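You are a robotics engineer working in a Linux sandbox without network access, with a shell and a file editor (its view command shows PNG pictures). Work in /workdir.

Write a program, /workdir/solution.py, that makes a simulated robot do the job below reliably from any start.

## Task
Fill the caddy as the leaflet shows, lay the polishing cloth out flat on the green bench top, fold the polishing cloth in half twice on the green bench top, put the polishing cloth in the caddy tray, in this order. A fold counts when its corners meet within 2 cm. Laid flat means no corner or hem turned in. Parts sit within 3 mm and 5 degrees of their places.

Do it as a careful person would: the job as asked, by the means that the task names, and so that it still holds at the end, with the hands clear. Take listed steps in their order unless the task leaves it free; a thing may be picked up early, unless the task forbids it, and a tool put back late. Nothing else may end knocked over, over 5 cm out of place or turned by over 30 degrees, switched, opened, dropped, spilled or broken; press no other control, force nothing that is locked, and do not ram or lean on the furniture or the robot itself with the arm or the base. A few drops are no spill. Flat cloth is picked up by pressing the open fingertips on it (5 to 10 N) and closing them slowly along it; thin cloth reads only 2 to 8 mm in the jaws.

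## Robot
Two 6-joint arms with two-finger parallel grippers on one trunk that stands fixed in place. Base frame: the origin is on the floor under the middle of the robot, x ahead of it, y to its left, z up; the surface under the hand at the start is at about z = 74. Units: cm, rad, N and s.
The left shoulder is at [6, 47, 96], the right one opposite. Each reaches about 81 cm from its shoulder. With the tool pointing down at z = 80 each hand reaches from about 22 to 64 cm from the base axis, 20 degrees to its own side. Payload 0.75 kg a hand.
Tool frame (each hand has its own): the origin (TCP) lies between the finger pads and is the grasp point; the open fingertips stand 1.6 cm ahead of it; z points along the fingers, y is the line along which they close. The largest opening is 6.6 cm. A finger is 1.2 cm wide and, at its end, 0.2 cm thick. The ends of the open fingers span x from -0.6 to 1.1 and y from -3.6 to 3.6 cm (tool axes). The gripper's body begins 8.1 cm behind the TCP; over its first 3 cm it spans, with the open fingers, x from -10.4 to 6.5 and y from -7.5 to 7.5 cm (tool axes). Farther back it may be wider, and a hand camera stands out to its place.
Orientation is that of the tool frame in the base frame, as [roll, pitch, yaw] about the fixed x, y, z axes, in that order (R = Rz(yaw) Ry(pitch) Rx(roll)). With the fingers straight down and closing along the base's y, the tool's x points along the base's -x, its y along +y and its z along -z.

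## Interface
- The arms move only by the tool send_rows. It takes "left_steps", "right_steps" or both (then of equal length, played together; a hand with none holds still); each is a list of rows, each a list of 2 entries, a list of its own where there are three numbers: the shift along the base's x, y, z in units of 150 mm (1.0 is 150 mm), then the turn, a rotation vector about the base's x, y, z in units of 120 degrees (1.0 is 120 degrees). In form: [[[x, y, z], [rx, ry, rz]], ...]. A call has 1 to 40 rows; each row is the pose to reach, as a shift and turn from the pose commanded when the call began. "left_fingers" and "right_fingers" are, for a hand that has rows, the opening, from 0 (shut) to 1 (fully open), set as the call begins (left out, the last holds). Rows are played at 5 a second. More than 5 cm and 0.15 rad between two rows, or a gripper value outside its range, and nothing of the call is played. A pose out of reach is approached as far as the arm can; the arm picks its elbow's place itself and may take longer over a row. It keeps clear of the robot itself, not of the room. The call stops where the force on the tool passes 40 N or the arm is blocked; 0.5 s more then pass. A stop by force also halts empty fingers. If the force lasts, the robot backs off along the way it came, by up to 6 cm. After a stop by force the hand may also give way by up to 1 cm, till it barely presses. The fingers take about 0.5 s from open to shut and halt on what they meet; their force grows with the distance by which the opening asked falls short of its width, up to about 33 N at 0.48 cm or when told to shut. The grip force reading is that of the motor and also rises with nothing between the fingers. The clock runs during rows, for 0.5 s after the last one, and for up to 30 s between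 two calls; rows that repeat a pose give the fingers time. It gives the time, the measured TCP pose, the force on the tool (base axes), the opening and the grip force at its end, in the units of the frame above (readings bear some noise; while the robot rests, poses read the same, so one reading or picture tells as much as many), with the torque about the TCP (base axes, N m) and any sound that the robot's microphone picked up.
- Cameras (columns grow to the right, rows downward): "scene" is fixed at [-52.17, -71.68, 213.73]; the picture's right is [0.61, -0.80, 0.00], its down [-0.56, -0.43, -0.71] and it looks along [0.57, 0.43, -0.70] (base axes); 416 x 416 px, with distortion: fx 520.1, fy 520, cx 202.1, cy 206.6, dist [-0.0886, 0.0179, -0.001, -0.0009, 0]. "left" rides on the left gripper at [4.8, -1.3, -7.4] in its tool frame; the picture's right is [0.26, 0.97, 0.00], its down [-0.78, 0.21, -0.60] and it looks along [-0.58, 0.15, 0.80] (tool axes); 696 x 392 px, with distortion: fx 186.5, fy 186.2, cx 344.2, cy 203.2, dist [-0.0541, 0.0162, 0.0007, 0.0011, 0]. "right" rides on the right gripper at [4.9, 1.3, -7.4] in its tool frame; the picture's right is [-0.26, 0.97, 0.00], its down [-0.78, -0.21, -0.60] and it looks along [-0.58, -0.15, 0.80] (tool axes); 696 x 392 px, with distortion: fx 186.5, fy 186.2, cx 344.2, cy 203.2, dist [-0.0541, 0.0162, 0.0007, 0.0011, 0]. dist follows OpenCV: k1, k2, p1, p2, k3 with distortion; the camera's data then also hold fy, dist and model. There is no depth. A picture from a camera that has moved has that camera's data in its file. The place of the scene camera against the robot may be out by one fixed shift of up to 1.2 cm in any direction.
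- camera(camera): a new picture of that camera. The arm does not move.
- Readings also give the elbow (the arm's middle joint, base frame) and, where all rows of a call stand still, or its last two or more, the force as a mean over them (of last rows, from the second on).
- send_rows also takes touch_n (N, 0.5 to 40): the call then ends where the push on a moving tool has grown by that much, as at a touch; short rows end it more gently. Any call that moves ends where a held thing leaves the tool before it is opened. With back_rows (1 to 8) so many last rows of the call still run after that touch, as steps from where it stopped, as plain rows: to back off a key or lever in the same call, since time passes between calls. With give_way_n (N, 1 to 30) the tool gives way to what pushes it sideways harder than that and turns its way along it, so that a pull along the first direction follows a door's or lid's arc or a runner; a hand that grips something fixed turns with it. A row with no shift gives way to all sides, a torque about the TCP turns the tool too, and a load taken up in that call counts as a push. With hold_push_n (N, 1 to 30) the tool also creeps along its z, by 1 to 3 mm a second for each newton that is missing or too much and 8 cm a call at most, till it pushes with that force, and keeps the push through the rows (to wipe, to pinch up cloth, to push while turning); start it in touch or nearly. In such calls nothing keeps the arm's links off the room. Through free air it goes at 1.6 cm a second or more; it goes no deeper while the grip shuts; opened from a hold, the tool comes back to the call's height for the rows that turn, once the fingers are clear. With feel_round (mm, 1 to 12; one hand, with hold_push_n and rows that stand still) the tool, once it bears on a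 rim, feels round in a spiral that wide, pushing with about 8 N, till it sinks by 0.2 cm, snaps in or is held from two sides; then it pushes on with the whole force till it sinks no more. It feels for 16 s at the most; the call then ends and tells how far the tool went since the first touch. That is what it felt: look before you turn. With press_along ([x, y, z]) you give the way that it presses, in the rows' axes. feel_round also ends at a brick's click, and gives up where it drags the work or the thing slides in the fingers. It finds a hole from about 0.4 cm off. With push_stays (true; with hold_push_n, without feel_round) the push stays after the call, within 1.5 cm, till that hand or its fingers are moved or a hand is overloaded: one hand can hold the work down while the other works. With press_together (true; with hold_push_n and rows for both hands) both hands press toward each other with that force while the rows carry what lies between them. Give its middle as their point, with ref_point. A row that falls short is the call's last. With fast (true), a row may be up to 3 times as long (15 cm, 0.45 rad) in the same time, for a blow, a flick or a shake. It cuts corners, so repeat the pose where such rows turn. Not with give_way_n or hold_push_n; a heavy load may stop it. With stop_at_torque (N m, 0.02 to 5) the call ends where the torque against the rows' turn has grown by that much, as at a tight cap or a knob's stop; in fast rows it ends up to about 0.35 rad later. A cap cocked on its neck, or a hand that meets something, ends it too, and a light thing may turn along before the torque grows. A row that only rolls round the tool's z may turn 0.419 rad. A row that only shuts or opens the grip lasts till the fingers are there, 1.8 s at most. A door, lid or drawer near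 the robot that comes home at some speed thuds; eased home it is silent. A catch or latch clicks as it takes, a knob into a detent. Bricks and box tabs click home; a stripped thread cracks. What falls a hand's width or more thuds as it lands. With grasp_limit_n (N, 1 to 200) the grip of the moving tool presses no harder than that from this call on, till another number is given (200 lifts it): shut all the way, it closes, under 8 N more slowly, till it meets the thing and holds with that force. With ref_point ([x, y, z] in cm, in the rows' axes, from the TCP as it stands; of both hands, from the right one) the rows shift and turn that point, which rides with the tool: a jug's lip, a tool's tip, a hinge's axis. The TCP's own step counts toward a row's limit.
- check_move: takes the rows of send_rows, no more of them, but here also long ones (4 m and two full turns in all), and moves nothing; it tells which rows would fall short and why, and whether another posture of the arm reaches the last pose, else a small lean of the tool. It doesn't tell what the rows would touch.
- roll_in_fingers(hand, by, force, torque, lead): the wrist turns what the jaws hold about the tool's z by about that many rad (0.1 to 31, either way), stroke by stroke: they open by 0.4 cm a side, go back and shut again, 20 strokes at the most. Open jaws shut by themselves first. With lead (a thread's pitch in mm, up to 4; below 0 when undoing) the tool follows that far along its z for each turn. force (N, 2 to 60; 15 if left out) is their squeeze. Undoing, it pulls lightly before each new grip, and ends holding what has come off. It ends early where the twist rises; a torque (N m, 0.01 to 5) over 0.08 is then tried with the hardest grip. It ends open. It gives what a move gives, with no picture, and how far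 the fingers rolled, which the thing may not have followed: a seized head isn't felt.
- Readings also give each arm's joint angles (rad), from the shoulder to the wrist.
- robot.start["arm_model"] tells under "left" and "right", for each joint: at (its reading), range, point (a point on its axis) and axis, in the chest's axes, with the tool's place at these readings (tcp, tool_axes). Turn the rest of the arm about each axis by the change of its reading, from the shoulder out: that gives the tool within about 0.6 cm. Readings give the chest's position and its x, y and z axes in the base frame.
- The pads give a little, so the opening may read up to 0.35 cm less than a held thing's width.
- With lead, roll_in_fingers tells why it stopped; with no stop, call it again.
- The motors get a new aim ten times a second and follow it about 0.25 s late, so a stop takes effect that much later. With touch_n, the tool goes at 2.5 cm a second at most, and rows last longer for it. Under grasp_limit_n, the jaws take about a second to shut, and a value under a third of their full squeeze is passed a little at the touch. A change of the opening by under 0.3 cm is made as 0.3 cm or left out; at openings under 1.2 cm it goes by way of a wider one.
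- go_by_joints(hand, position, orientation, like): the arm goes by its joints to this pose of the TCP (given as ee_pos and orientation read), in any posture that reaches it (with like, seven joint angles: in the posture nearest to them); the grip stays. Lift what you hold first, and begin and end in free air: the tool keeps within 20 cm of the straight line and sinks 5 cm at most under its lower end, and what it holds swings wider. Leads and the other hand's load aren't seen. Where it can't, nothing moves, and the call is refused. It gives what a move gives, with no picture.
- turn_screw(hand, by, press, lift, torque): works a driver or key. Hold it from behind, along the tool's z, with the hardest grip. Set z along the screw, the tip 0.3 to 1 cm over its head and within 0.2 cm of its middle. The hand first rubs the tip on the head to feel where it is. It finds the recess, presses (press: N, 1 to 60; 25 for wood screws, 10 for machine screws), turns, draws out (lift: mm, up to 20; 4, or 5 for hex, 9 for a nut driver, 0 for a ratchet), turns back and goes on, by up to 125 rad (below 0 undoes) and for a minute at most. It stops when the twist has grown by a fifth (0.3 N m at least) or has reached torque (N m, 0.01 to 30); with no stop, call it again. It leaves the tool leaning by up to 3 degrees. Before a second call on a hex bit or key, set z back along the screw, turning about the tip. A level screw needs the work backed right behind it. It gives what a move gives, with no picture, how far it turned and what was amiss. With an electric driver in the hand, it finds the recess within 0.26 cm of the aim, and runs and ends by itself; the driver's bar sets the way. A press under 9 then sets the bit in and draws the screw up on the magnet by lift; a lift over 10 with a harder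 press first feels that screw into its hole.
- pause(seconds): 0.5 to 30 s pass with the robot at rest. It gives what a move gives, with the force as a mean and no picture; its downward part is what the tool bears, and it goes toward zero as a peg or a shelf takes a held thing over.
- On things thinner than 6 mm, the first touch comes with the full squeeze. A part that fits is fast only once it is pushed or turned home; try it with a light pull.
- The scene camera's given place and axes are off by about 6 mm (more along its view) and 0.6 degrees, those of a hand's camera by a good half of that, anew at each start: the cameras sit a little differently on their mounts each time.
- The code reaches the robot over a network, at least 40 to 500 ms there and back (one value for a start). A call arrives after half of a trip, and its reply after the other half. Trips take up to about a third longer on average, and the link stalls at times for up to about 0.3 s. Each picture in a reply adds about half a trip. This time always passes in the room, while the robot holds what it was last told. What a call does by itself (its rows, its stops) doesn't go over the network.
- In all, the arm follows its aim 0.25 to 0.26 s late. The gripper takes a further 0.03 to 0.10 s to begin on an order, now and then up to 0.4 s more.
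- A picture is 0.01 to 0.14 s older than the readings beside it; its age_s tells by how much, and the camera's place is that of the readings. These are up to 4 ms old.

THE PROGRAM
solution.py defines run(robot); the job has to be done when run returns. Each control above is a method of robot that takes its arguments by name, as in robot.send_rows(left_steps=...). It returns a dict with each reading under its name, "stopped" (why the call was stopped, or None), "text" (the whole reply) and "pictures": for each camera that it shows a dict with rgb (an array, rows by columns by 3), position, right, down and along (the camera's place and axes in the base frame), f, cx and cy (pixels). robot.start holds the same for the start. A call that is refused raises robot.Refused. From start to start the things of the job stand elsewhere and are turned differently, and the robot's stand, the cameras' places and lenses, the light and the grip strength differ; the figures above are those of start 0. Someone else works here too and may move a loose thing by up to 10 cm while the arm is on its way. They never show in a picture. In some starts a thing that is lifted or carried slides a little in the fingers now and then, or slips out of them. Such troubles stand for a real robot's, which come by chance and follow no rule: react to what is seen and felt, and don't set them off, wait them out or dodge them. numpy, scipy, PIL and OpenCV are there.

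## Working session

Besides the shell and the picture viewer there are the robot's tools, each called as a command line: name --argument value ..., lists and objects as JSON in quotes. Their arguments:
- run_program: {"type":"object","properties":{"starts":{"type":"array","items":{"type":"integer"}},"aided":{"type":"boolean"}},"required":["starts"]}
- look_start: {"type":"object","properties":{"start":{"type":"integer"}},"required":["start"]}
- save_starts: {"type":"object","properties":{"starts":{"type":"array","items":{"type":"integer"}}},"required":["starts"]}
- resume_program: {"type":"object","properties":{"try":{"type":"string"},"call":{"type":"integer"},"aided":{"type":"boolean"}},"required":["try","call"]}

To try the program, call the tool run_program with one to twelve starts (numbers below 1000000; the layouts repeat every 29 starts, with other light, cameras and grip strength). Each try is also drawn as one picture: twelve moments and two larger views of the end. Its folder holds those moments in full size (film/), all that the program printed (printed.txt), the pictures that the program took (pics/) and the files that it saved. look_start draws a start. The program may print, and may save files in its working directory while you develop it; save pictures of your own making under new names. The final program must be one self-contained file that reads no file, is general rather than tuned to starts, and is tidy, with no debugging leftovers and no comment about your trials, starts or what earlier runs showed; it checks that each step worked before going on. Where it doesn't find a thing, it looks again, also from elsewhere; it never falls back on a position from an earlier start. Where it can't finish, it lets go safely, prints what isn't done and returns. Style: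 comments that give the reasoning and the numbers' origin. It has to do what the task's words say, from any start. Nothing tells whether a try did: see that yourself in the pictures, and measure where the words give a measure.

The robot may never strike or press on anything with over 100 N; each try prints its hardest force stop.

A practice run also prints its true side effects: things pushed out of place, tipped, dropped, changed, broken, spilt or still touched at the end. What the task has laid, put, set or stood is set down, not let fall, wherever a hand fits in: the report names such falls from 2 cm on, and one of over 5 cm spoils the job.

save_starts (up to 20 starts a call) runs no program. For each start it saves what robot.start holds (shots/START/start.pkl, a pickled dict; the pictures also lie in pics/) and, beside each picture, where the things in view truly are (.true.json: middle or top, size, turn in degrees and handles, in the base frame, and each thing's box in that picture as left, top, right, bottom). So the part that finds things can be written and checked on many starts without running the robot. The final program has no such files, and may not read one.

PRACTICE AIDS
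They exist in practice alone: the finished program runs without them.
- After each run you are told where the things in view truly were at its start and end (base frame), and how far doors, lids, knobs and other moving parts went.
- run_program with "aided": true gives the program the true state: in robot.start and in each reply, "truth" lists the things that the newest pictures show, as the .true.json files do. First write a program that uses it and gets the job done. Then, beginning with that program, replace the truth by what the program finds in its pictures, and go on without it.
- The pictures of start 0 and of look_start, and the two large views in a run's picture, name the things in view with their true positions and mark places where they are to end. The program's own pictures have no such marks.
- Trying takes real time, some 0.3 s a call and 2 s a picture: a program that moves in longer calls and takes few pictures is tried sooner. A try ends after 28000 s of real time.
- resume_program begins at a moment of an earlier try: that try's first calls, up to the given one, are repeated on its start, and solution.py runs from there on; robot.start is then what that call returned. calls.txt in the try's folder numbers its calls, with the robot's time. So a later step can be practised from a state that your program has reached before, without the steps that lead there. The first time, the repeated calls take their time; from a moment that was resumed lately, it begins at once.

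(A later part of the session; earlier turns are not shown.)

```bash
cd /workdir; ls; ls src tmp runs | head -150
```

```text
__pycache__
build.sh
old
pics
runs
shots
solution.py
src
start0
tmp
runs:
003_start0
004_start0
004_start1
004_start10
004_start4
005_start2
005_start4
005_start6
006_start3
006_start4
006_start6
006_start7
007_start4
008_start58
008_start61
008_start62
008_start65
008_start66
008_start67
008_start68
008_start72
008_start74
008_start76
008_start79
008_start81
009_start58
009_start59
009_start62
009_start64
010_start58
010_start59
010_start62
010_start64
011_start103
011_start105
011_start108
011_start110
011_start114
011_start90
011_start91
011_start95
012_start116
012_start147
012_start177
012_start208
012_start238
012_start268
012_start298
012_start330
012_start361
014_start377
014_start378
014_start381
014_start387
014_start389
014_start393
015_start408
015_start409
015_start410
015_start411
015_start412
015_start413
015_start414
015_start415
016_start420
016_start421
016_start422
016_start423
016_start424
016_start425
016_start426
016_start427
016_start428
016_start429
016_start430
016_start431

src:
a_geom.py
b_view.py
c_caddy.py
cam.py
d_bottle.py
dbg.py
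e_scene.py
expbase.py
f_plan.py
g_work.py
h_fill.py
i_cloth.py
j_hands.py
k_spread.py
kin.py
l_fold.py

tmp:
a2.py
a3.py
a4.py
b1.py
b2.py
b3.py
b4.py
bot8.pkl
c1.py
c2.py
cal8.pkl
dev.py
e.py
e10.py
e11.py
e12.py
e2.py
e3.py
e4.py
e5.py
e6.py
e7.py
e8.py
e9.py
end.png
f1.py
f2.py
f3.py
grid.py
h1.py
h2.py
j1.py
j2.py
j3.py
k1.py
k2.py
k3.py
l1.py
l2.py
ls.py
m0.png
m1.py
m12.png
m18.png
m2.py
m24.png
m6.png
mock.py
mockrun.py
mont.py
o1.txt
o2.txt
p1.py
```

```bash
cd /workdir; cat src/j_hands.py
```

```text
# ---------------------------------------------------------------- handling the cloth

TOUCH_Z = BENCH_Z + 0.2               # of a fingertip that touches the cloth
PINCH = 4.0                           # the opening that a pinch begins with
INSET = 1.2                           # how far inside a corner the outer fingertip stands
PRESS = dict(hold_push_n=6, press_along=[0, 0, -1])       # within the 5 to 10 N that cloth asks for


def on_tips(spot, rot):
    """The tool pose whose fingertips' lowest edge is at the spot."""
    return spot - rot @ [0.25 + 0.85 * np.clip(-5 * rot[2, 0], -1, 1), 0, TIP], rot


def tips_of(pose):
    return pose[0] - on_tips(np.zeros(3), pose[1])[0]


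def yaw_of(rot):
    """The heading that a tilted hand has when it is set upright."""
    return heading(turn_onto(rot[:, 2], -UP) @ rot[:, 1]) - np.pi / 2


def hands_gap(a, b):
    """The least distance between two hands at these poses."""
    balls = hand_balls(PINCH)
    one, other = (p + balls[:, :3] @ rot.T for p, rot in (a, b))
    return (norm(one[:, None] - other) - balls[:, 3] - balls[:, 3:]).min()


class Pinch:
    """One hand pinching the cloth near a point of its outline, where the cloth runs inward."""

    def __init__(self, arm, tip, inward, spot, yaw, opening):
        self.arm, self.tip, self.inward, self.spot = arm, tip, inward, at_height(spot, TOUCH_Z)
        self.yaw, self.opening = yaw, opening
        across = flat(yaw + np.pi / 2)
        self.across = across if across @ inward > 0 else -across
        # Both fingertips have to bear on the cloth, so the hand may only tilt about the jaws' line.
        bearing = arm.bearing(spot)
        for self.tilt in np.radians(np.arange(0, 49, 4)):
            self.pose = on_tips(self.spot, tool(yaw, self.tilt * np.sign(np.cos(yaw - bearing))))
            if arm.reaches(lifted(self.pose, 6)) and arm.reaches((self.pose[0] + 0.5 * flat(bearing), self.pose[1])):
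                break

    @property
    def fingers(self):
        """Where the inner and the outer fingertip stand."""
        return self.spot + np.outer([1, -1], self.across) * self.opening / 2

    def moved(self, tip, inward=None):
        """The same pinch for the cloth lying with its tip elsewhere, and perhaps turned."""
        turn = 0.0 if inward is None else heading(inward) - heading(self.inward)
        return Pinch(self.arm, tip, rot_z(turn) @ self.inward, tip + rot_z(turn) @ (self.spot - self.tip),
                     self.yaw + turn, self.opening)


class Handling:
    """Looking at the cloth, pinching it up, carrying it and letting it go."""

    def __init__(self, work):
        self.work, self.rig, self.scene = work, work.rig, work.scene
        self.left, self.right = work.left, work.right

    def view_of(self, arm, target, distance=42):
        """A picture with the target in the middle of the part that the fingers leave free."""
        bearing = arm.bearing(target)
        target = at_height(target, BENCH_Z) - flat(bearing) * 0.07 * distance
        for tilt in (5, 15, 25, 35, 45, 55, 65):
            pose = aimed(target, distance, bearing, tilt)
            if arm.reaches(pose):
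                break
        self.work.go(arm, pose, opening=0, speed=26)
        self.rig.last_view = self.rig.look(arm); return self.rig.last_view  # say(
        return self.rig.look(arm)

    def survey(self, near):
        """The cloth's outline, from as many views as it takes to see all of it."""
        views, targets = [], []
        elsewhere = [np.array([x, self.scene.caddy[1] + y, BENCH_Z]) for y in (-50, -28, -72) for x in (36, 56)]
        for _ in range(8):
            targets.append(at_height(near, BENCH_Z))
            views.append(self.view_of(self.right, near))
            outline = Outline(views, self.scene)
            unseen = outline.points[outline.hidden] if outline.area > 40 else np.array(elsewhere)
            gaps = norm(unseen[:, None] - targets).min(1)
            if gaps.max(initial=0) < 5:
                break
            # Aimed beyond the hidden stretch, the next view shows what the cloth has there.
            near = unseen[gaps.argmax()] + 4 * unit(unseen[gaps.argmax()] - outline.middle) * (outline.area > 40)
        outline.views = views  # say(
        if outline.area <= 40:
            raise Trouble("the cloth was not found on the bench")
        return outline

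    def rate(self, pinch, beside=None):
        """How awkward a pinch is, perhaps beside the other hand's; infinite if it can't be made."""
        cost = 0.5 * posture_cost(pinch.arm, pinch.pose, 6) + 1.5 * pinch.tilt
        cost += 0.15 * abs(wrap(pinch.yaw - pinch.arm.bearing(pinch.spot)))
        if not np.isfinite(cost) or pinch.fingers[:, 0].min() < self.scene.front + 0.5:
            return np.inf
        balls = hand_balls(pinch.opening)
        gap = self.scene.clearance([lifted(pinch.pose, 0.5)], balls[balls[:, 2] < -0.9])[0]
        if gap < 0.8 or self.scene.caddy_distance(pinch.fingers).min() < 1.2:
            return np.inf
        if beside and min(hands_gap(lifted(pinch.pose, up), beside.pose) for up in (-2, 2)) < 3:
            return np.inf
        return cost

    def best_of(self, arm, tip, inward, spots, opening, beside=None, ending=None):
        """The cost and the best pinch out of (spot, the jaws' line, cost), with the hand either way round.

        ending is the tip and inward direction that the cloth is to be laid down with.
        """
        best = (np.inf, None)
        for spot, across, cost in spots:
            for side in (1, -1):
                pinch = Pinch(arm, tip, inward, spot, heading(across) + side * np.pi / 2, opening)
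                total = cost + self.rate(pinch, beside)
                if total < best[0]:
                    # It has to be possible still if the cloth is found a little farther away.
                    total += min(self.rate(pinch.moved(tip + 1.5 * flat(arm.bearing(tip)))), 3.0)
                    total += self.rate(pinch.moved(*ending)) if ending else 0
                if total < best[0]:
                    best = (total, pinch)
        return best

    def at_corner(self, arm, outline, tip, inward, **options):
        """The best pinch with both fingertips on a corner, closing about along its middle line."""
        near = (tip + grid(*[np.arange(-6, 6.1, 0.2)] * 2, 0.0)).reshape(-1, 3)
        spots = [(tip + inward * (INSET + PINCH / 2), inward, 0.0)]
        for turn in (0.4, -0.4, 0.8, -0.8):
            across = flat(heading(inward) + turn)
            depth = np.minimum(*(outline.depth(near + across * side * PINCH / 2) for side in (1, -1)))
            spots.append((near[(norm(near - tip) + 10 * np.maximum(0.8 - depth, 0)).argmin()], across, abs(turn)))
        return self.best_of(arm, tip, inward, spots, PINCH, **options)

    def at_edge(self, arm, point, inward, opening=PINCH, **options):
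        """The best pinch with the outer finger beside an edge, as a wall to push all layers up against."""
        ways = [(flat(heading(inward) + turn), abs(turn)) for turn in (0, 0.4, -0.4)]
        spots = [(point + across * (opening / 2 - 0.4), across, cost) for across, cost in ways]
        return self.best_of(arm, point, inward, spots, opening, **options)

    def hover(self, pinch, height=6):
        self.work.go(pinch.arm, self.scene.raised(pinch.arm, pinch.pose, height), opening=pinch.opening)
        return self.rig.look(pinch.arm)

    def press(self, pinches, opened, rows, slide=0.0):
        """Bear on the bench with the jaws set to a share of their opening, and slide outward."""
        options = dict(PRESS)
        for pinch in pinches:
            shifts = np.outer(np.minimum(np.arange(1, rows + 1) / 3, 1), -slide * pinch.across) / 15
            options[pinch.arm.name + "_steps"] = [[shift.tolist(), [0, 0, 0]] for shift in shifts]
            options[pinch.arm.name + "_fingers"] = min(opened * pinch.opening / MAX_OPENING, 1.0)
        self.rig.update(self.rig.robot.send_rows(**options))
        for pinch in pinches:
            pinch.arm.lead = np.zeros(6)
            pinch.arm.resync()
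            pinch.arm.goal = pinch.arm.pose

    def bear_down(self, pinches, opened):
        """Press till the fingertips sink no more."""
        for _ in range(3):
            heights = [pinch.arm.pose[0][2] for pinch in pinches]
            self.press(pinches, opened, 6)
            if all(p.arm.force[2] > 6 or p.arm.pose[0][2] > z - 0.1 for p, z in zip(pinches, heights)):
                break
        say("  pressed", [(tips_of(p.arm.pose) - p.spot, p.arm.force[2]) for p in pinches])

    def lines(self, ways, speed, **options):
        """Straight moves of the hands in step, as {arm: [poses]}."""
        return self.rig.play({arm: arm.line(*poses, speed=speed) for arm, poses in ways.items()}, **options)

    def pinch_up(self, *pinches):
        """Press the open fingertips on the cloth, shut them along it and tell whether they hold it."""
        if not all(np.isfinite(posture_cost(p.arm, p.pose, 0)) for p in pinches):
            raise Trouble("the cloth is out of reach")
        self.lines({p.arm: [lifted(p.pose, 0.5)] for p in pinches}, 9, hold=1)
        for pinch in pinches:
            self.rig.settle(pinch.arm, lifted(pinch.pose, 0.5), 0.25, 2)
        self.bear_down(pinches, 1)
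        self.press(pinches, 0, 5)
        for _ in range(6):            # the jaws may creep shut for some seconds
            before = [pinch.arm.width for pinch in pinches]
            self.press(pinches, 0, 2)
            if all(width - p.arm.width < 0.03 and p.arm.grip > 6 for p, width in zip(pinches, before)):
                break
        say("  shut", [(tips_of(p.arm.pose) - p.spot, p.arm.width, p.arm.grip) for p in pinches])
        self.lines({p.arm: [lifted(p.pose, 2.2)] for p in pinches}, 6, hold=1)
        say("  up", [p.arm.width for p in pinches], self.rig.robot.t)
        return all(self.holds(pinch.arm) for pinch in pinches)

    def take(self, pinch, outline, radius=5.0):
        """Make a pinch where the hand's own camera shows its place to be, and return it."""
        planned = pinch
        for _ in range(3):
            shift, fit = outline.shift_in(self.hover(pinch), planned.tip, radius, pinch.tip - planned.tip)
            pinch = planned.moved(planned.tip + shift)
            say("  hover", pinch.arm.name, self.rig.robot.n, shift[:2], fit, "yaw", np.degrees([pinch.yaw, pinch.tilt, heading(pinch.across) - heading(pinch.inward)]).round(), true_tip(self, pinch.tip))
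            if fit < 0.3:
                raise Trouble("the cloth is not where it was")
            if self.pinch_up(pinch):
                return pinch
        raise Trouble("the cloth couldn't be pinched up")

    @staticmethod
    def holds(arm):
        """Empty jaws read 0.00 and one layer of the cloth 0.06 cm."""
        return 0.03 < arm.width < 2.5

    @staticmethod
    def holding(arm, spot, yaw):
        """Joint angles that bring the fingertips to the spot, tilted no more than the reach asks."""
        bearing = arm.bearing(spot)
        upright = tool(bearing + np.clip(wrap(yaw - bearing), -2.5, 2.5))
        best = (np.inf, None)
        for tilt in np.radians(np.arange(0, 90, 3)):
            pose = on_tips(spot, rot_of(np.cross(flat(bearing), UP) * tilt) @ upright)
            q = arm.inverse(pose)
            if q is not None and arm.within_limits(q):
                best = min(best, (tilt + 4 * max(0.7 - q[2], 0) + 4 * max(0.35 - q[4], 0), q), key=lambda b: b[0])
        if best[1] is None:
            raise Trouble(f"the {arm.name} hand can't reach {np.round(spot)}")
        return best[1]

    def carry(self, ways, speed=14.0, hold=1):
        """Lead the hands in step along {arm: [(fingertips' spot, heading), ...]}."""
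        qs = {}
        for arm, way in ways.items():
            keys = np.array([[*spot, arm.bearing(spot) + wrap(turn - arm.bearing(spot))]
                             for spot, turn in [(tips_of(arm.pose), yaw_of(arm.pose[1])), *way]])
            dense = np.vstack([np.linspace(a, b, 6)[1:] for a, b in zip(keys, keys[1:])])
            qs[arm] = np.array([arm.angles] + [self.holding(arm, key[:3], key[3]) for key in dense])
        spans = [[max(norm(b[0] - a[0]) / (speed / 5), norm(vector_of(b[1] @ a[1].T)) / 0.11, 1e-6)
                  for a, b in zip(map(arm.forward, q), map(arm.forward, q[1:]))] for arm, q in qs.items()]
        ends = np.r_[0, np.cumsum(np.max(spans, axis=0))]
        shares = np.pad(np.linspace(0, ends[-1], int(ends[-1]) + 2), (3, 4), "edge")
        # Averaged over a second, the hanging cloth's period, the way doesn't set it swinging.
        stopped = self.rig.play({arm: np.array([np.convolve(np.interp(shares, ends, column), [0.2] * 5, "valid")
                                                for column in q.T]).T for arm, q in qs.items()}, hold=hold)
        if stopped: say("  carry stopped", stopped, [(a.pose[0], a.q, a.force) for a in ways])
        if stopped and any(norm(arm.pose[0] - arm.forward(q[-1])[0]) > 1.5 for arm, q in qs.items()):
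            raise Trouble(f"the hands were stopped: {stopped}")
        if not all(self.holds(arm) for arm in ways):
            raise Trouble("the cloth has slipped out")

    def undo(self, *pinches):
        """Set pinches down where they belong and open them while pressing, which draws the pleat out.

        The shut jaws hold the cloth where the inner fingertip took it, so that one is to stay put.
        """
        shut = [pinch.moved(pinch.tip + pinch.fingers[0] - pinch.spot) for pinch in pinches]
        if not all(np.isfinite(posture_cost(p.arm, p.pose, 0)) for p in shut):
            raise Trouble("the cloth can't be set down there")
        self.lines({p.arm: [lifted(p.pose, 0.4)] for p in shut}, 5, hold=1)
        self.bear_down(shut, 0)
        self.press(shut, 1.1, 5, slide=0.5 + shut[0].opening / 2)
        say("  undone", [(tips_of(p.arm.pose) - p.spot, p.arm.width) for p in pinches])
        self.lines({p.arm: [self.scene.raised(p.arm, p.arm.pose, 7)] for p in shut}, 10)

    def release(self, outwards, opening=2.4):
        """Open {arm: direction} and draw back that way, which lays the pinched fold over."""
        for arm in outwards:
            self.rig.jaws(arm, opening)
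        self.rig.play({arm: arm.swing(*[self.scene.raised(arm, (arm.goal[0] + way * out, arm.goal[1]), up)
                                        for out, up in ((2.5, 0.1), (4.0, 0.6), (4.0, 7))], speed=8)
                       for arm, way in outwards.items()})
```

```bash
cd /workdir; cat src/k_spread.py src/l_fold.py tmp/e12.py
```

```text
# ---------------------------------------------------------------- spreading the cloth

NEAR_X = 27.0                         # where the spread cloth's near edge is to lie
AHEAD = np.array([1.0, 0.0, 0.0])


def toward(degrees):
    return flat(np.radians(degrees))


class Spreading(Handling):
    """Lays the cloth out flat.

    Whatever hangs lowest is a corner, and it lies free once the cloth is drawn out along the
    bench. So the right hand draws out a first corner for the left hand, both draw out its
    neighbour for the right hand, and from these two the cloth hangs open.
    """

    def __init__(self, work):
        super().__init__(work)
        # The cloth's left edge: clear of the caddy, and where both hands reach it.
        self.edge = min(self.scene.caddy[1] - 15, 3.0)
        self.near = np.array([48, self.scene.caddy[1] - 53, BENCH_Z])
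        self.random = np.random.default_rng(0)
        self.endings = [(self.spot(NEAR_X, 0, 0.1), toward(-45)), (self.spot(NEAR_X, SIDE, 0.1), toward(45))]

    def spot(self, x, across, height):
        """A point so far to the right of the cloth's left edge and so high over the bench."""
        return np.array([x, self.edge - across, BENCH_Z + height])

    def look(self, tag=""):
        self.work.park(self.left)
        outline = self.survey(self.near)
        self.near = outline.middle
        corners, gap = outline.quadrangle()  # say(
        dump(self, outline, tag); say("LOOK", tag, self.rig.robot.n, self.rig.robot.t, len(outline.views), round(outline.area / SIDE ** 2, 3), norm(corners - np.roll(corners, 1, 0)), gap, true_cloth(self))
        return outline

    def draw_out(self, outline, unrest):
        """Let the cloth hang from the right hand and draw it out, its tail within the left's reach."""
        arm, way, bent = self.right, toward(-27), toward(-65)
        tail, length = self.spot(32, 4, 0), SIDE * np.sqrt(2) - INSET - PINCH
        head = tail + way * 30 + bent * 12            # it bends to the right, clear of the leaflet
        options = [(doubt + cost + unrest * self.random.random(), pinch)
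                   for doubt, tip, inward, _ in outline.corners()[:5]
                   for cost, pinch in [self.at_corner(arm, outline, tip, inward, ending=(head, -bent))] if pinch]
        if not options:
            raise Trouble("the right hand doesn't reach the cloth")
        pinch = self.take(min(options, key=lambda option: option[0])[1], outline)
        laid, yaw = pinch.moved(head, -bent), pinch.moved(head, -way).yaw
        start = tail - way * 10 + UP * (length + 3)
        self.carry({arm: [(at_height(0.75 * pinch.spot + 0.25 * start, BENCH_Z + 30), pinch.yaw), (start, yaw)]}, 18, hold=3)
        say("  hang", true_cloth(self))
        # For the first 9 cm the tail is dragged, which turns it the right way out.
        stations = [(-7, length - 2), (4, length - 5), (13, length - 10), (27, 18)]
        self.carry({arm: [(tail + way * along + UP * height, yaw) for along, height in stations]
                    + [(laid.fingers[0] + UP * 2.5, laid.yaw)]})
        self.undo(laid)
        self.near = tail + way * 18

    def holds_for_both(self, outline):
        """(cost, left pinch, right pinch, whether both are corners) for each way to take a corner up."""
        tips, count = outline.corners()[:5], len(outline.points)
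        for doubt, tip, inward, i in tips:
            cost, left = self.at_corner(self.left, outline, tip, inward, ending=self.endings[0])
            if not left:
                continue
            for other, there, inward_there, _ in tips:
                crooked = np.abs(outline.depth(np.linspace(tip, there, 20))).mean()
                if abs(norm(there - tip) - SIDE) < 3 and crooked < 1.5 and np.cross(there - tip, inward)[2] > 0:
                    more, right = self.at_corner(self.right, outline, there, inward_there, beside=left, ending=self.endings[1])
                    yield doubt + other + 0.3 * (cost + more), left, right, True
            # With a second hold along the corner's left side, its right hem hangs free.
            run = (i - np.arange(count)) % count
            for distance in (25, 28, 31, 34):
                j = run[np.argmax(norm(outline.points[run] - tip) > distance)]
                if j != i and not outline.hidden[j]:
                    more, right = self.at_edge(self.right, outline.points[j], outline.inward(j), beside=left)
                    yield 2 * doubt + 0.3 * (cost + more) + 1.8 + 0.1 * abs(distance - 29), left, right, False

    def raise_both(self, ends, yaws):
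        """Lift both hands to their ends; the line between them turns on the way up."""
        starts = np.array([tips_of(arm.pose) for arm in self.rig.arms])
        lines = [(pair[1] - pair[0]) * [1, 1, 0] for pair in (starts, ends)]
        turn = wrap(heading(lines[1]) - heading(lines[0]))
        ways = {}
        for arm, start, end, yaw, side in zip(self.rig.arms, starts, ends, yaws, (-1, 1)):
            first = wrap(yaw_of(arm.pose[1]) - arm.bearing(start)) + arm.bearing(start)
            last = wrap(yaw - arm.bearing(end)) + arm.bearing(end)
            ways[arm] = []
            for share, rise in ((0, 0.25), (0.15, 0.55), (0.55, 0.85), (1, 1)):
                middle = (1 - share) * starts.mean(0) + share * np.mean(ends, axis=0)
                half = flat(heading(lines[0]) + turn * share) * (norm(np.array(lines)) @ [1 - share, share]) / 2
                ways[arm].append((at_height(middle + side * half, start[2] + rise * (end[2] - start[2])),
                                  first + (last - first) * share))
        self.carry(ways, 16, hold=3)
        say("  hang", np.degrees(yaws).round(), norm(lines[1]), true_cloth(self))

    def find_neighbour(self, left):
        """Draw the hanging cloth out away from the robot, and pinch the corner that trails."""
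        a, b = (tips_of(arm.pose) for arm in self.rig.arms)
        line, way = toward(-80), toward(10)
        starts = [self.spot(24, 8, 0) + line * span for span in (0, norm(b - a))]
        yaws = [left.yaw + 0.7 * wrap(heading(line) - heading(b - a)), np.radians(-45)]
        self.raise_both([start + UP * 27 for start in starts], yaws)
        # The left hand stays above the bottles; only the trailing corner has to lie on the bench.
        self.carry({arm: [(start + way * along + UP * height, yaw) for along, height in ((2, 21), (11, 16), (22, 11))]
                    for arm, start, yaw in zip(self.rig.arms, starts, yaws)})
        say("  drawn", true_cloth(self))
        self.carry({self.right: [(starts[1] + way * 29 - line * 2.5 + UP * 2, yaws[1])]}, 10)
        self.release({self.right: line})
        grip = tips_of(self.left.pose)
        outline = Outline([self.view_of(self.right, self.spot(37, 24, 0), 26)], self.scene)
        outline.views = [self.rig.last_view]; dump(self, outline, "apex"); say("APEX", self.rig.robot.n, true_cloth(self))
        options = []
        for doubt, tip, inward, i in outline.corners()[:5]:
            # The hem from the neighbour runs straight to the left hand.
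            askew = abs(wrap(heading(outline.points[(i - 28) % len(outline.points)] - tip) - heading(grip - tip) - 0.15))
            doubt += 1.5 * askew + 0.15 * abs(norm(grip - tip) - 26)
            say("   tip", tip[:2], doubt, askew, norm(grip - tip), true_tip(self, tip))
            if doubt < 4:
                cost, pinch = self.at_corner(self.right, outline, tip, inward, ending=self.endings[1])
                if pinch and hands_gap(pinch.pose, self.left.pose) > 2:
                    options.append((doubt + 0.3 * cost, pinch))
        if not options:
            raise Trouble("no second corner came out")
        return self.take(min(options, key=lambda option: option[0])[1], outline)

    def lay_flat(self, left, right):
        """Let the cloth hang from two corners and draw it out toward the robot."""
        laid = [pinch.moved(*ending) for pinch, ending in zip((left, right), self.endings)]
        holds = [at_height(pinch.fingers[0], BENCH_Z) for pinch in laid]
        length = NEAR_X + SIDE - min(hold[0] for hold in holds)
        self.raise_both([hold + AHEAD * (length + 3) + UP * (length + 3) for hold in holds], [p.yaw for p in laid])
        stations = [(length + 2.5, length), (length - 6, length - 4), (12, 11)] + FINAL
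        self.carry({p.arm: [(hold + AHEAD * along + UP * height, p.yaw) for along, height in stations]
                    for p, hold in zip(laid, holds)}, 11)
        say("  laid", true_cloth(self))
        self.undo(*laid)
        self.near = self.spot(NEAR_X + 14, SIDE / 2, 0)

    def spread_more(self, outline, unrest):
        """Make the move that promises most; unrest varies the choice after some have failed."""
        options = [option for option in self.holds_for_both(outline) if option[2]] if outline.area > 0.33 * SIDE ** 2 else []
        say(" options", sorted((round(float(o[0]), 1), o[3]) for o in options))
        cost, left, right, corners = min(options + [(6.5, None, None, False)],
                                         key=lambda option: option[0] + unrest * self.random.random())
        if not left:
            return self.draw_out(outline, unrest)
        left = self.take(left, outline)
        # Some slack, for the right hand's pinch to drag the cloth with.
        self.carry({self.left: [(left.fingers[0] + 1.5 * unit(right.spot - left.spot) + UP * 2.2, left.yaw)]}, 8)
        right = self.take(right, outline)
        self.lay_flat(left, right if corners else self.find_neighbour(left))

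    def let_go(self):
        """After a mishap: lower what is still held onto the bench, open the jaws and rise."""
        for arm in (self.right, self.left):
            if self.holds(arm) and arm.grip > 1.5:
                p = tips_of(arm.pose)
                spot = np.array([np.clip(p[0], 33, 45), min(p[1], self.edge - 6), BENCH_Z + 3])
                try:
                    self.carry({arm: [(at_height(spot, max(p[2], spot[2])), arm.bearing(spot)), (spot, arm.bearing(spot))]})
                except Trouble:
                    pass
            self.rig.jaws(arm, 4.0)
            if arm.pose[0][2] < ABOVE_ALL:
                self.rig.swing(arm, self.scene.raised(arm, arm.pose, ABOVE_ALL - arm.pose[0][2]), speed=12)
            self.work.park(arm)
FINAL = [(3, 4.5), (0.3, 2.5)]


# ---------------------------------------------------------------- folding the cloth

class Folding(Spreading):
    """Folds the spread cloth twice and lays it in the tray.

    A fold is made by pinching the cloth up along its middle: the halves then hang side by side
    and are drawn out on each other, and no corner is touched or creased.
    """

    def between(self, arm, outline, ends, inward, inset, opening):
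        """A pinch midway between two places of the outline, as the hand's own camera sees them."""
        middle = (ends[0] + ends[1]) / 2
        pinch = self.best_of(arm, middle, inward, [(middle + inward * inset, unit(ends[1] - ends[0]), 0.0)], opening)[1]
        if not pinch:
            raise Trouble(f"the {arm.name} hand can't reach the cloth's middle")
        view = self.hover(pinch, 8)
        shifts, fits = zip(*(outline.shift_in(view, end, 13.0) for end in ends))
        say("  between", arm.name, self.rig.robot.n, shifts[0][:2], shifts[1][:2], fits, middle + np.mean(shifts, axis=0))
        if min(fits) < 0.5:
            raise Trouble("the cloth is not where it was")
        line = unit(ends[1] - ends[0])
        aside = outline.shift_in(view, middle, 6.0)[0] @ inward if inset else 0.0
        return pinch.moved(middle + line * (np.mean(shifts, axis=0) @ line) + inward * aside)

    def lay_halves(self, pinches, ends, yaws, length):
        """Draw the hanging halves out toward the robot, till the fingertips are at the ends."""
        self.carry({p.arm: [(end + AHEAD * along + UP * height, yaw) for along, height in
                            ((length + 4, length - 0.5), (length - 3, length - 3), (3, 4), (0, 0.9))]
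                    for p, end, yaw in zip(pinches, ends, yaws)}, 8)
        say("  laid", true_cloth(self))
        self.release({p.arm: -AHEAD for p in pinches})

    def fold_once(self, outline, corners):
        """Both hands lift the cloth by the middles of its side hems."""
        line = unit(corners[1] + corners[2] - corners[0] - corners[3])
        pinches = [self.between(self.left, outline, corners[[0, 3]], line, 1.4, 4.5),
                   self.between(self.right, outline, corners[[1, 2]], -line, 1.4, 4.5)]
        if not self.pinch_up(*pinches):
            raise Trouble("the hems couldn't be pinched up")
        length, span = (SIDE - 4.5) / 2, norm(pinches[1].spot - pinches[0].spot)
        ends = [self.spot(31.5, 1.4 + across, 0) for across in (0, span)]
        yaws = [p.yaw + wrap(-np.pi / 2 - heading(line)) for p in pinches]
        self.raise_both([end + AHEAD * (length + 5) + UP * (length + 3) for end in ends], yaws)
        self.lay_halves(pinches, ends, yaws, length)
        self.near = self.spot(37, SIDE / 2, 0)

    def fold_again(self, outline, corners, opening):
        """The right hand lifts the strip by its middle and turns the fold to face the robot."""
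        arm, ends = self.right, [(corners[0] + corners[3]) / 2, (corners[1] + corners[2]) / 2]
        pinch = self.between(arm, outline, ends, AHEAD, 0.0, opening)
        if not self.pinch_up(pinch):
            raise Trouble("the folded cloth couldn't be pinched up")
        length = (SIDE - opening) / 2
        end = self.spot(27.5 + opening / 2, 8, 0)
        yaw = min(np.radians([90, -90]), key=lambda turn: abs(wrap(turn - pinch.yaw)) + abs(wrap(turn - arm.bearing(end))))
        self.carry({arm: [(pinch.spot + UP * (length + 3), pinch.yaw)]}, 8, hold=2)
        say("  hang", true_cloth(self)); self.rig.look(); self.rig.look(self.left)  # say(
        self.carry({arm: [(end + AHEAD * (length + 5) + UP * (length + 3), yaw)]}, 8, hold=4)
        say("  hang", true_cloth(self))
        self.lay_halves([pinch], [end], [yaw], length)
        self.near = end + AHEAD * 5

    def flip(self, outline, corners):
        """The right hand brings the right end, both its layers, onto the left end."""
        arm, half = self.right, SIDE / 2 - PINCH
        start, end = (corners[1] + corners[2]) / 2, (corners[0] + corners[3]) / 2
        way = unit(end - start)
        pinch = self.take(self.at_edge(arm, start, way)[1], outline, 10.0)
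        middle = at_height((start + end) / 2 - way * 2, BENCH_Z)
        self.carry({arm: [(middle + 0.9 * half * (UP * np.sin(a) - way * np.cos(a)), pinch.yaw) for a in np.radians([35, 65, 90, 110])]}, 8, hold=2)
        shift, fit = outline.shift_in(self.rig.look(arm), end + way * 4, 10.0, -2 * way)
        say("  end", self.rig.robot.n, shift[:2], fit, true_cloth(self))
        end = at_height(end + (shift if fit > 0.6 else -2 * way), BENCH_Z)
        self.carry({arm: [(end - way * short + UP * height, pinch.yaw) for short, height in ((7.5, 6), (4.5, 3), (3, 1.2))]}, 6)
        say("  placed", true_cloth(self))  # say(
        self.release({arm: way})
        self.near = end - way * SIDE / 4

    def put_in_tray(self, outline, corners):
        """The left hand takes the folded cloth by its near edge and draws it out in the tray."""
        arm, opening = self.left, 5.0
        start = (corners[0] + corners[1]) / 2
        pinch = self.at_edge(arm, start, unit((corners[2] + corners[3]) / 2 - start), opening)[1]
        if not pinch:
            raise Trouble("the left hand can't reach the folded cloth")
        self.work.park(self.right)
        pinch = self.take(pinch, outline, 10.0)
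        way = flat(self.scene.caddy[2])
        laid = pinch.moved(in_caddy(self.scene.caddy, (TRAY_X - SIDE / 4 - 0.5, 0, CADDY_FLOOR)), way)
        end = at_height(laid.fingers[0], BENCH_Z + CADDY_FLOOR)
        length = SIDE / 2 - opening + 0.4
        high = UP * (length + CADDY_TOP + 3)
        self.carry({arm: [(pinch.spot + pinch.inward * 4 + high, pinch.yaw), (end + way * (length + 1) + high, laid.yaw)]}, 9, hold=4)
        say("  over tray", true_cloth(self)); self.rig.look()  # say(
        self.carry({arm: [(end + way * along + UP * height, laid.yaw) for along, height in
                          ((length + 1, length + 1), (length - 3, length - 2), (3, 4), (0, 1.2))]}, 7)
        say("  placed", true_cloth(self))  # say(
        self.rig.jaws(arm, 2.5)
        self.rig.move(arm, self.scene.raised(arm, arm.goal, 9), speed=8)
def main(robot):
    global INSET,PINCH,FINAL
    w=quick(robot); F=Folding(w); k=START%12
    INSET,PINCH=[(1.2,4.0),(0.6,3.8),(1.2,4.0)][k%3]
    FINAL=[[(3,4.5),(0.3,2.5)],[(3,6),(0,4.5),(2.5,0.7)]][k%2]
    for attempt in range(4):
        O=F.look('spread'); C,gap=O.quadrangle()
        if O.area>.9*SIDE**2 and gap<3: break
        if attempt==3 or robot.t>300: return
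        try: F.spread_more(O,0)
        except Trouble as t: say('TROUBLE',t); abort_check(); F.let_go()
    F.fold_once(O,C); O=F.look('fold1'); C=O.quadrangle()[0]
    v=k//2%3
    if v==2: F.flip(O,C)
    else: F.fold_again(O,C,[4.5,6.4][v])
    O=F.look('fold2'); F.put_in_tray(O,O.quadrangle()[0])
    F.view_of(F.left,[40,w.scene.caddy[1],74],26); say('END',robot.n,robot.t,true_cloth(F))
```

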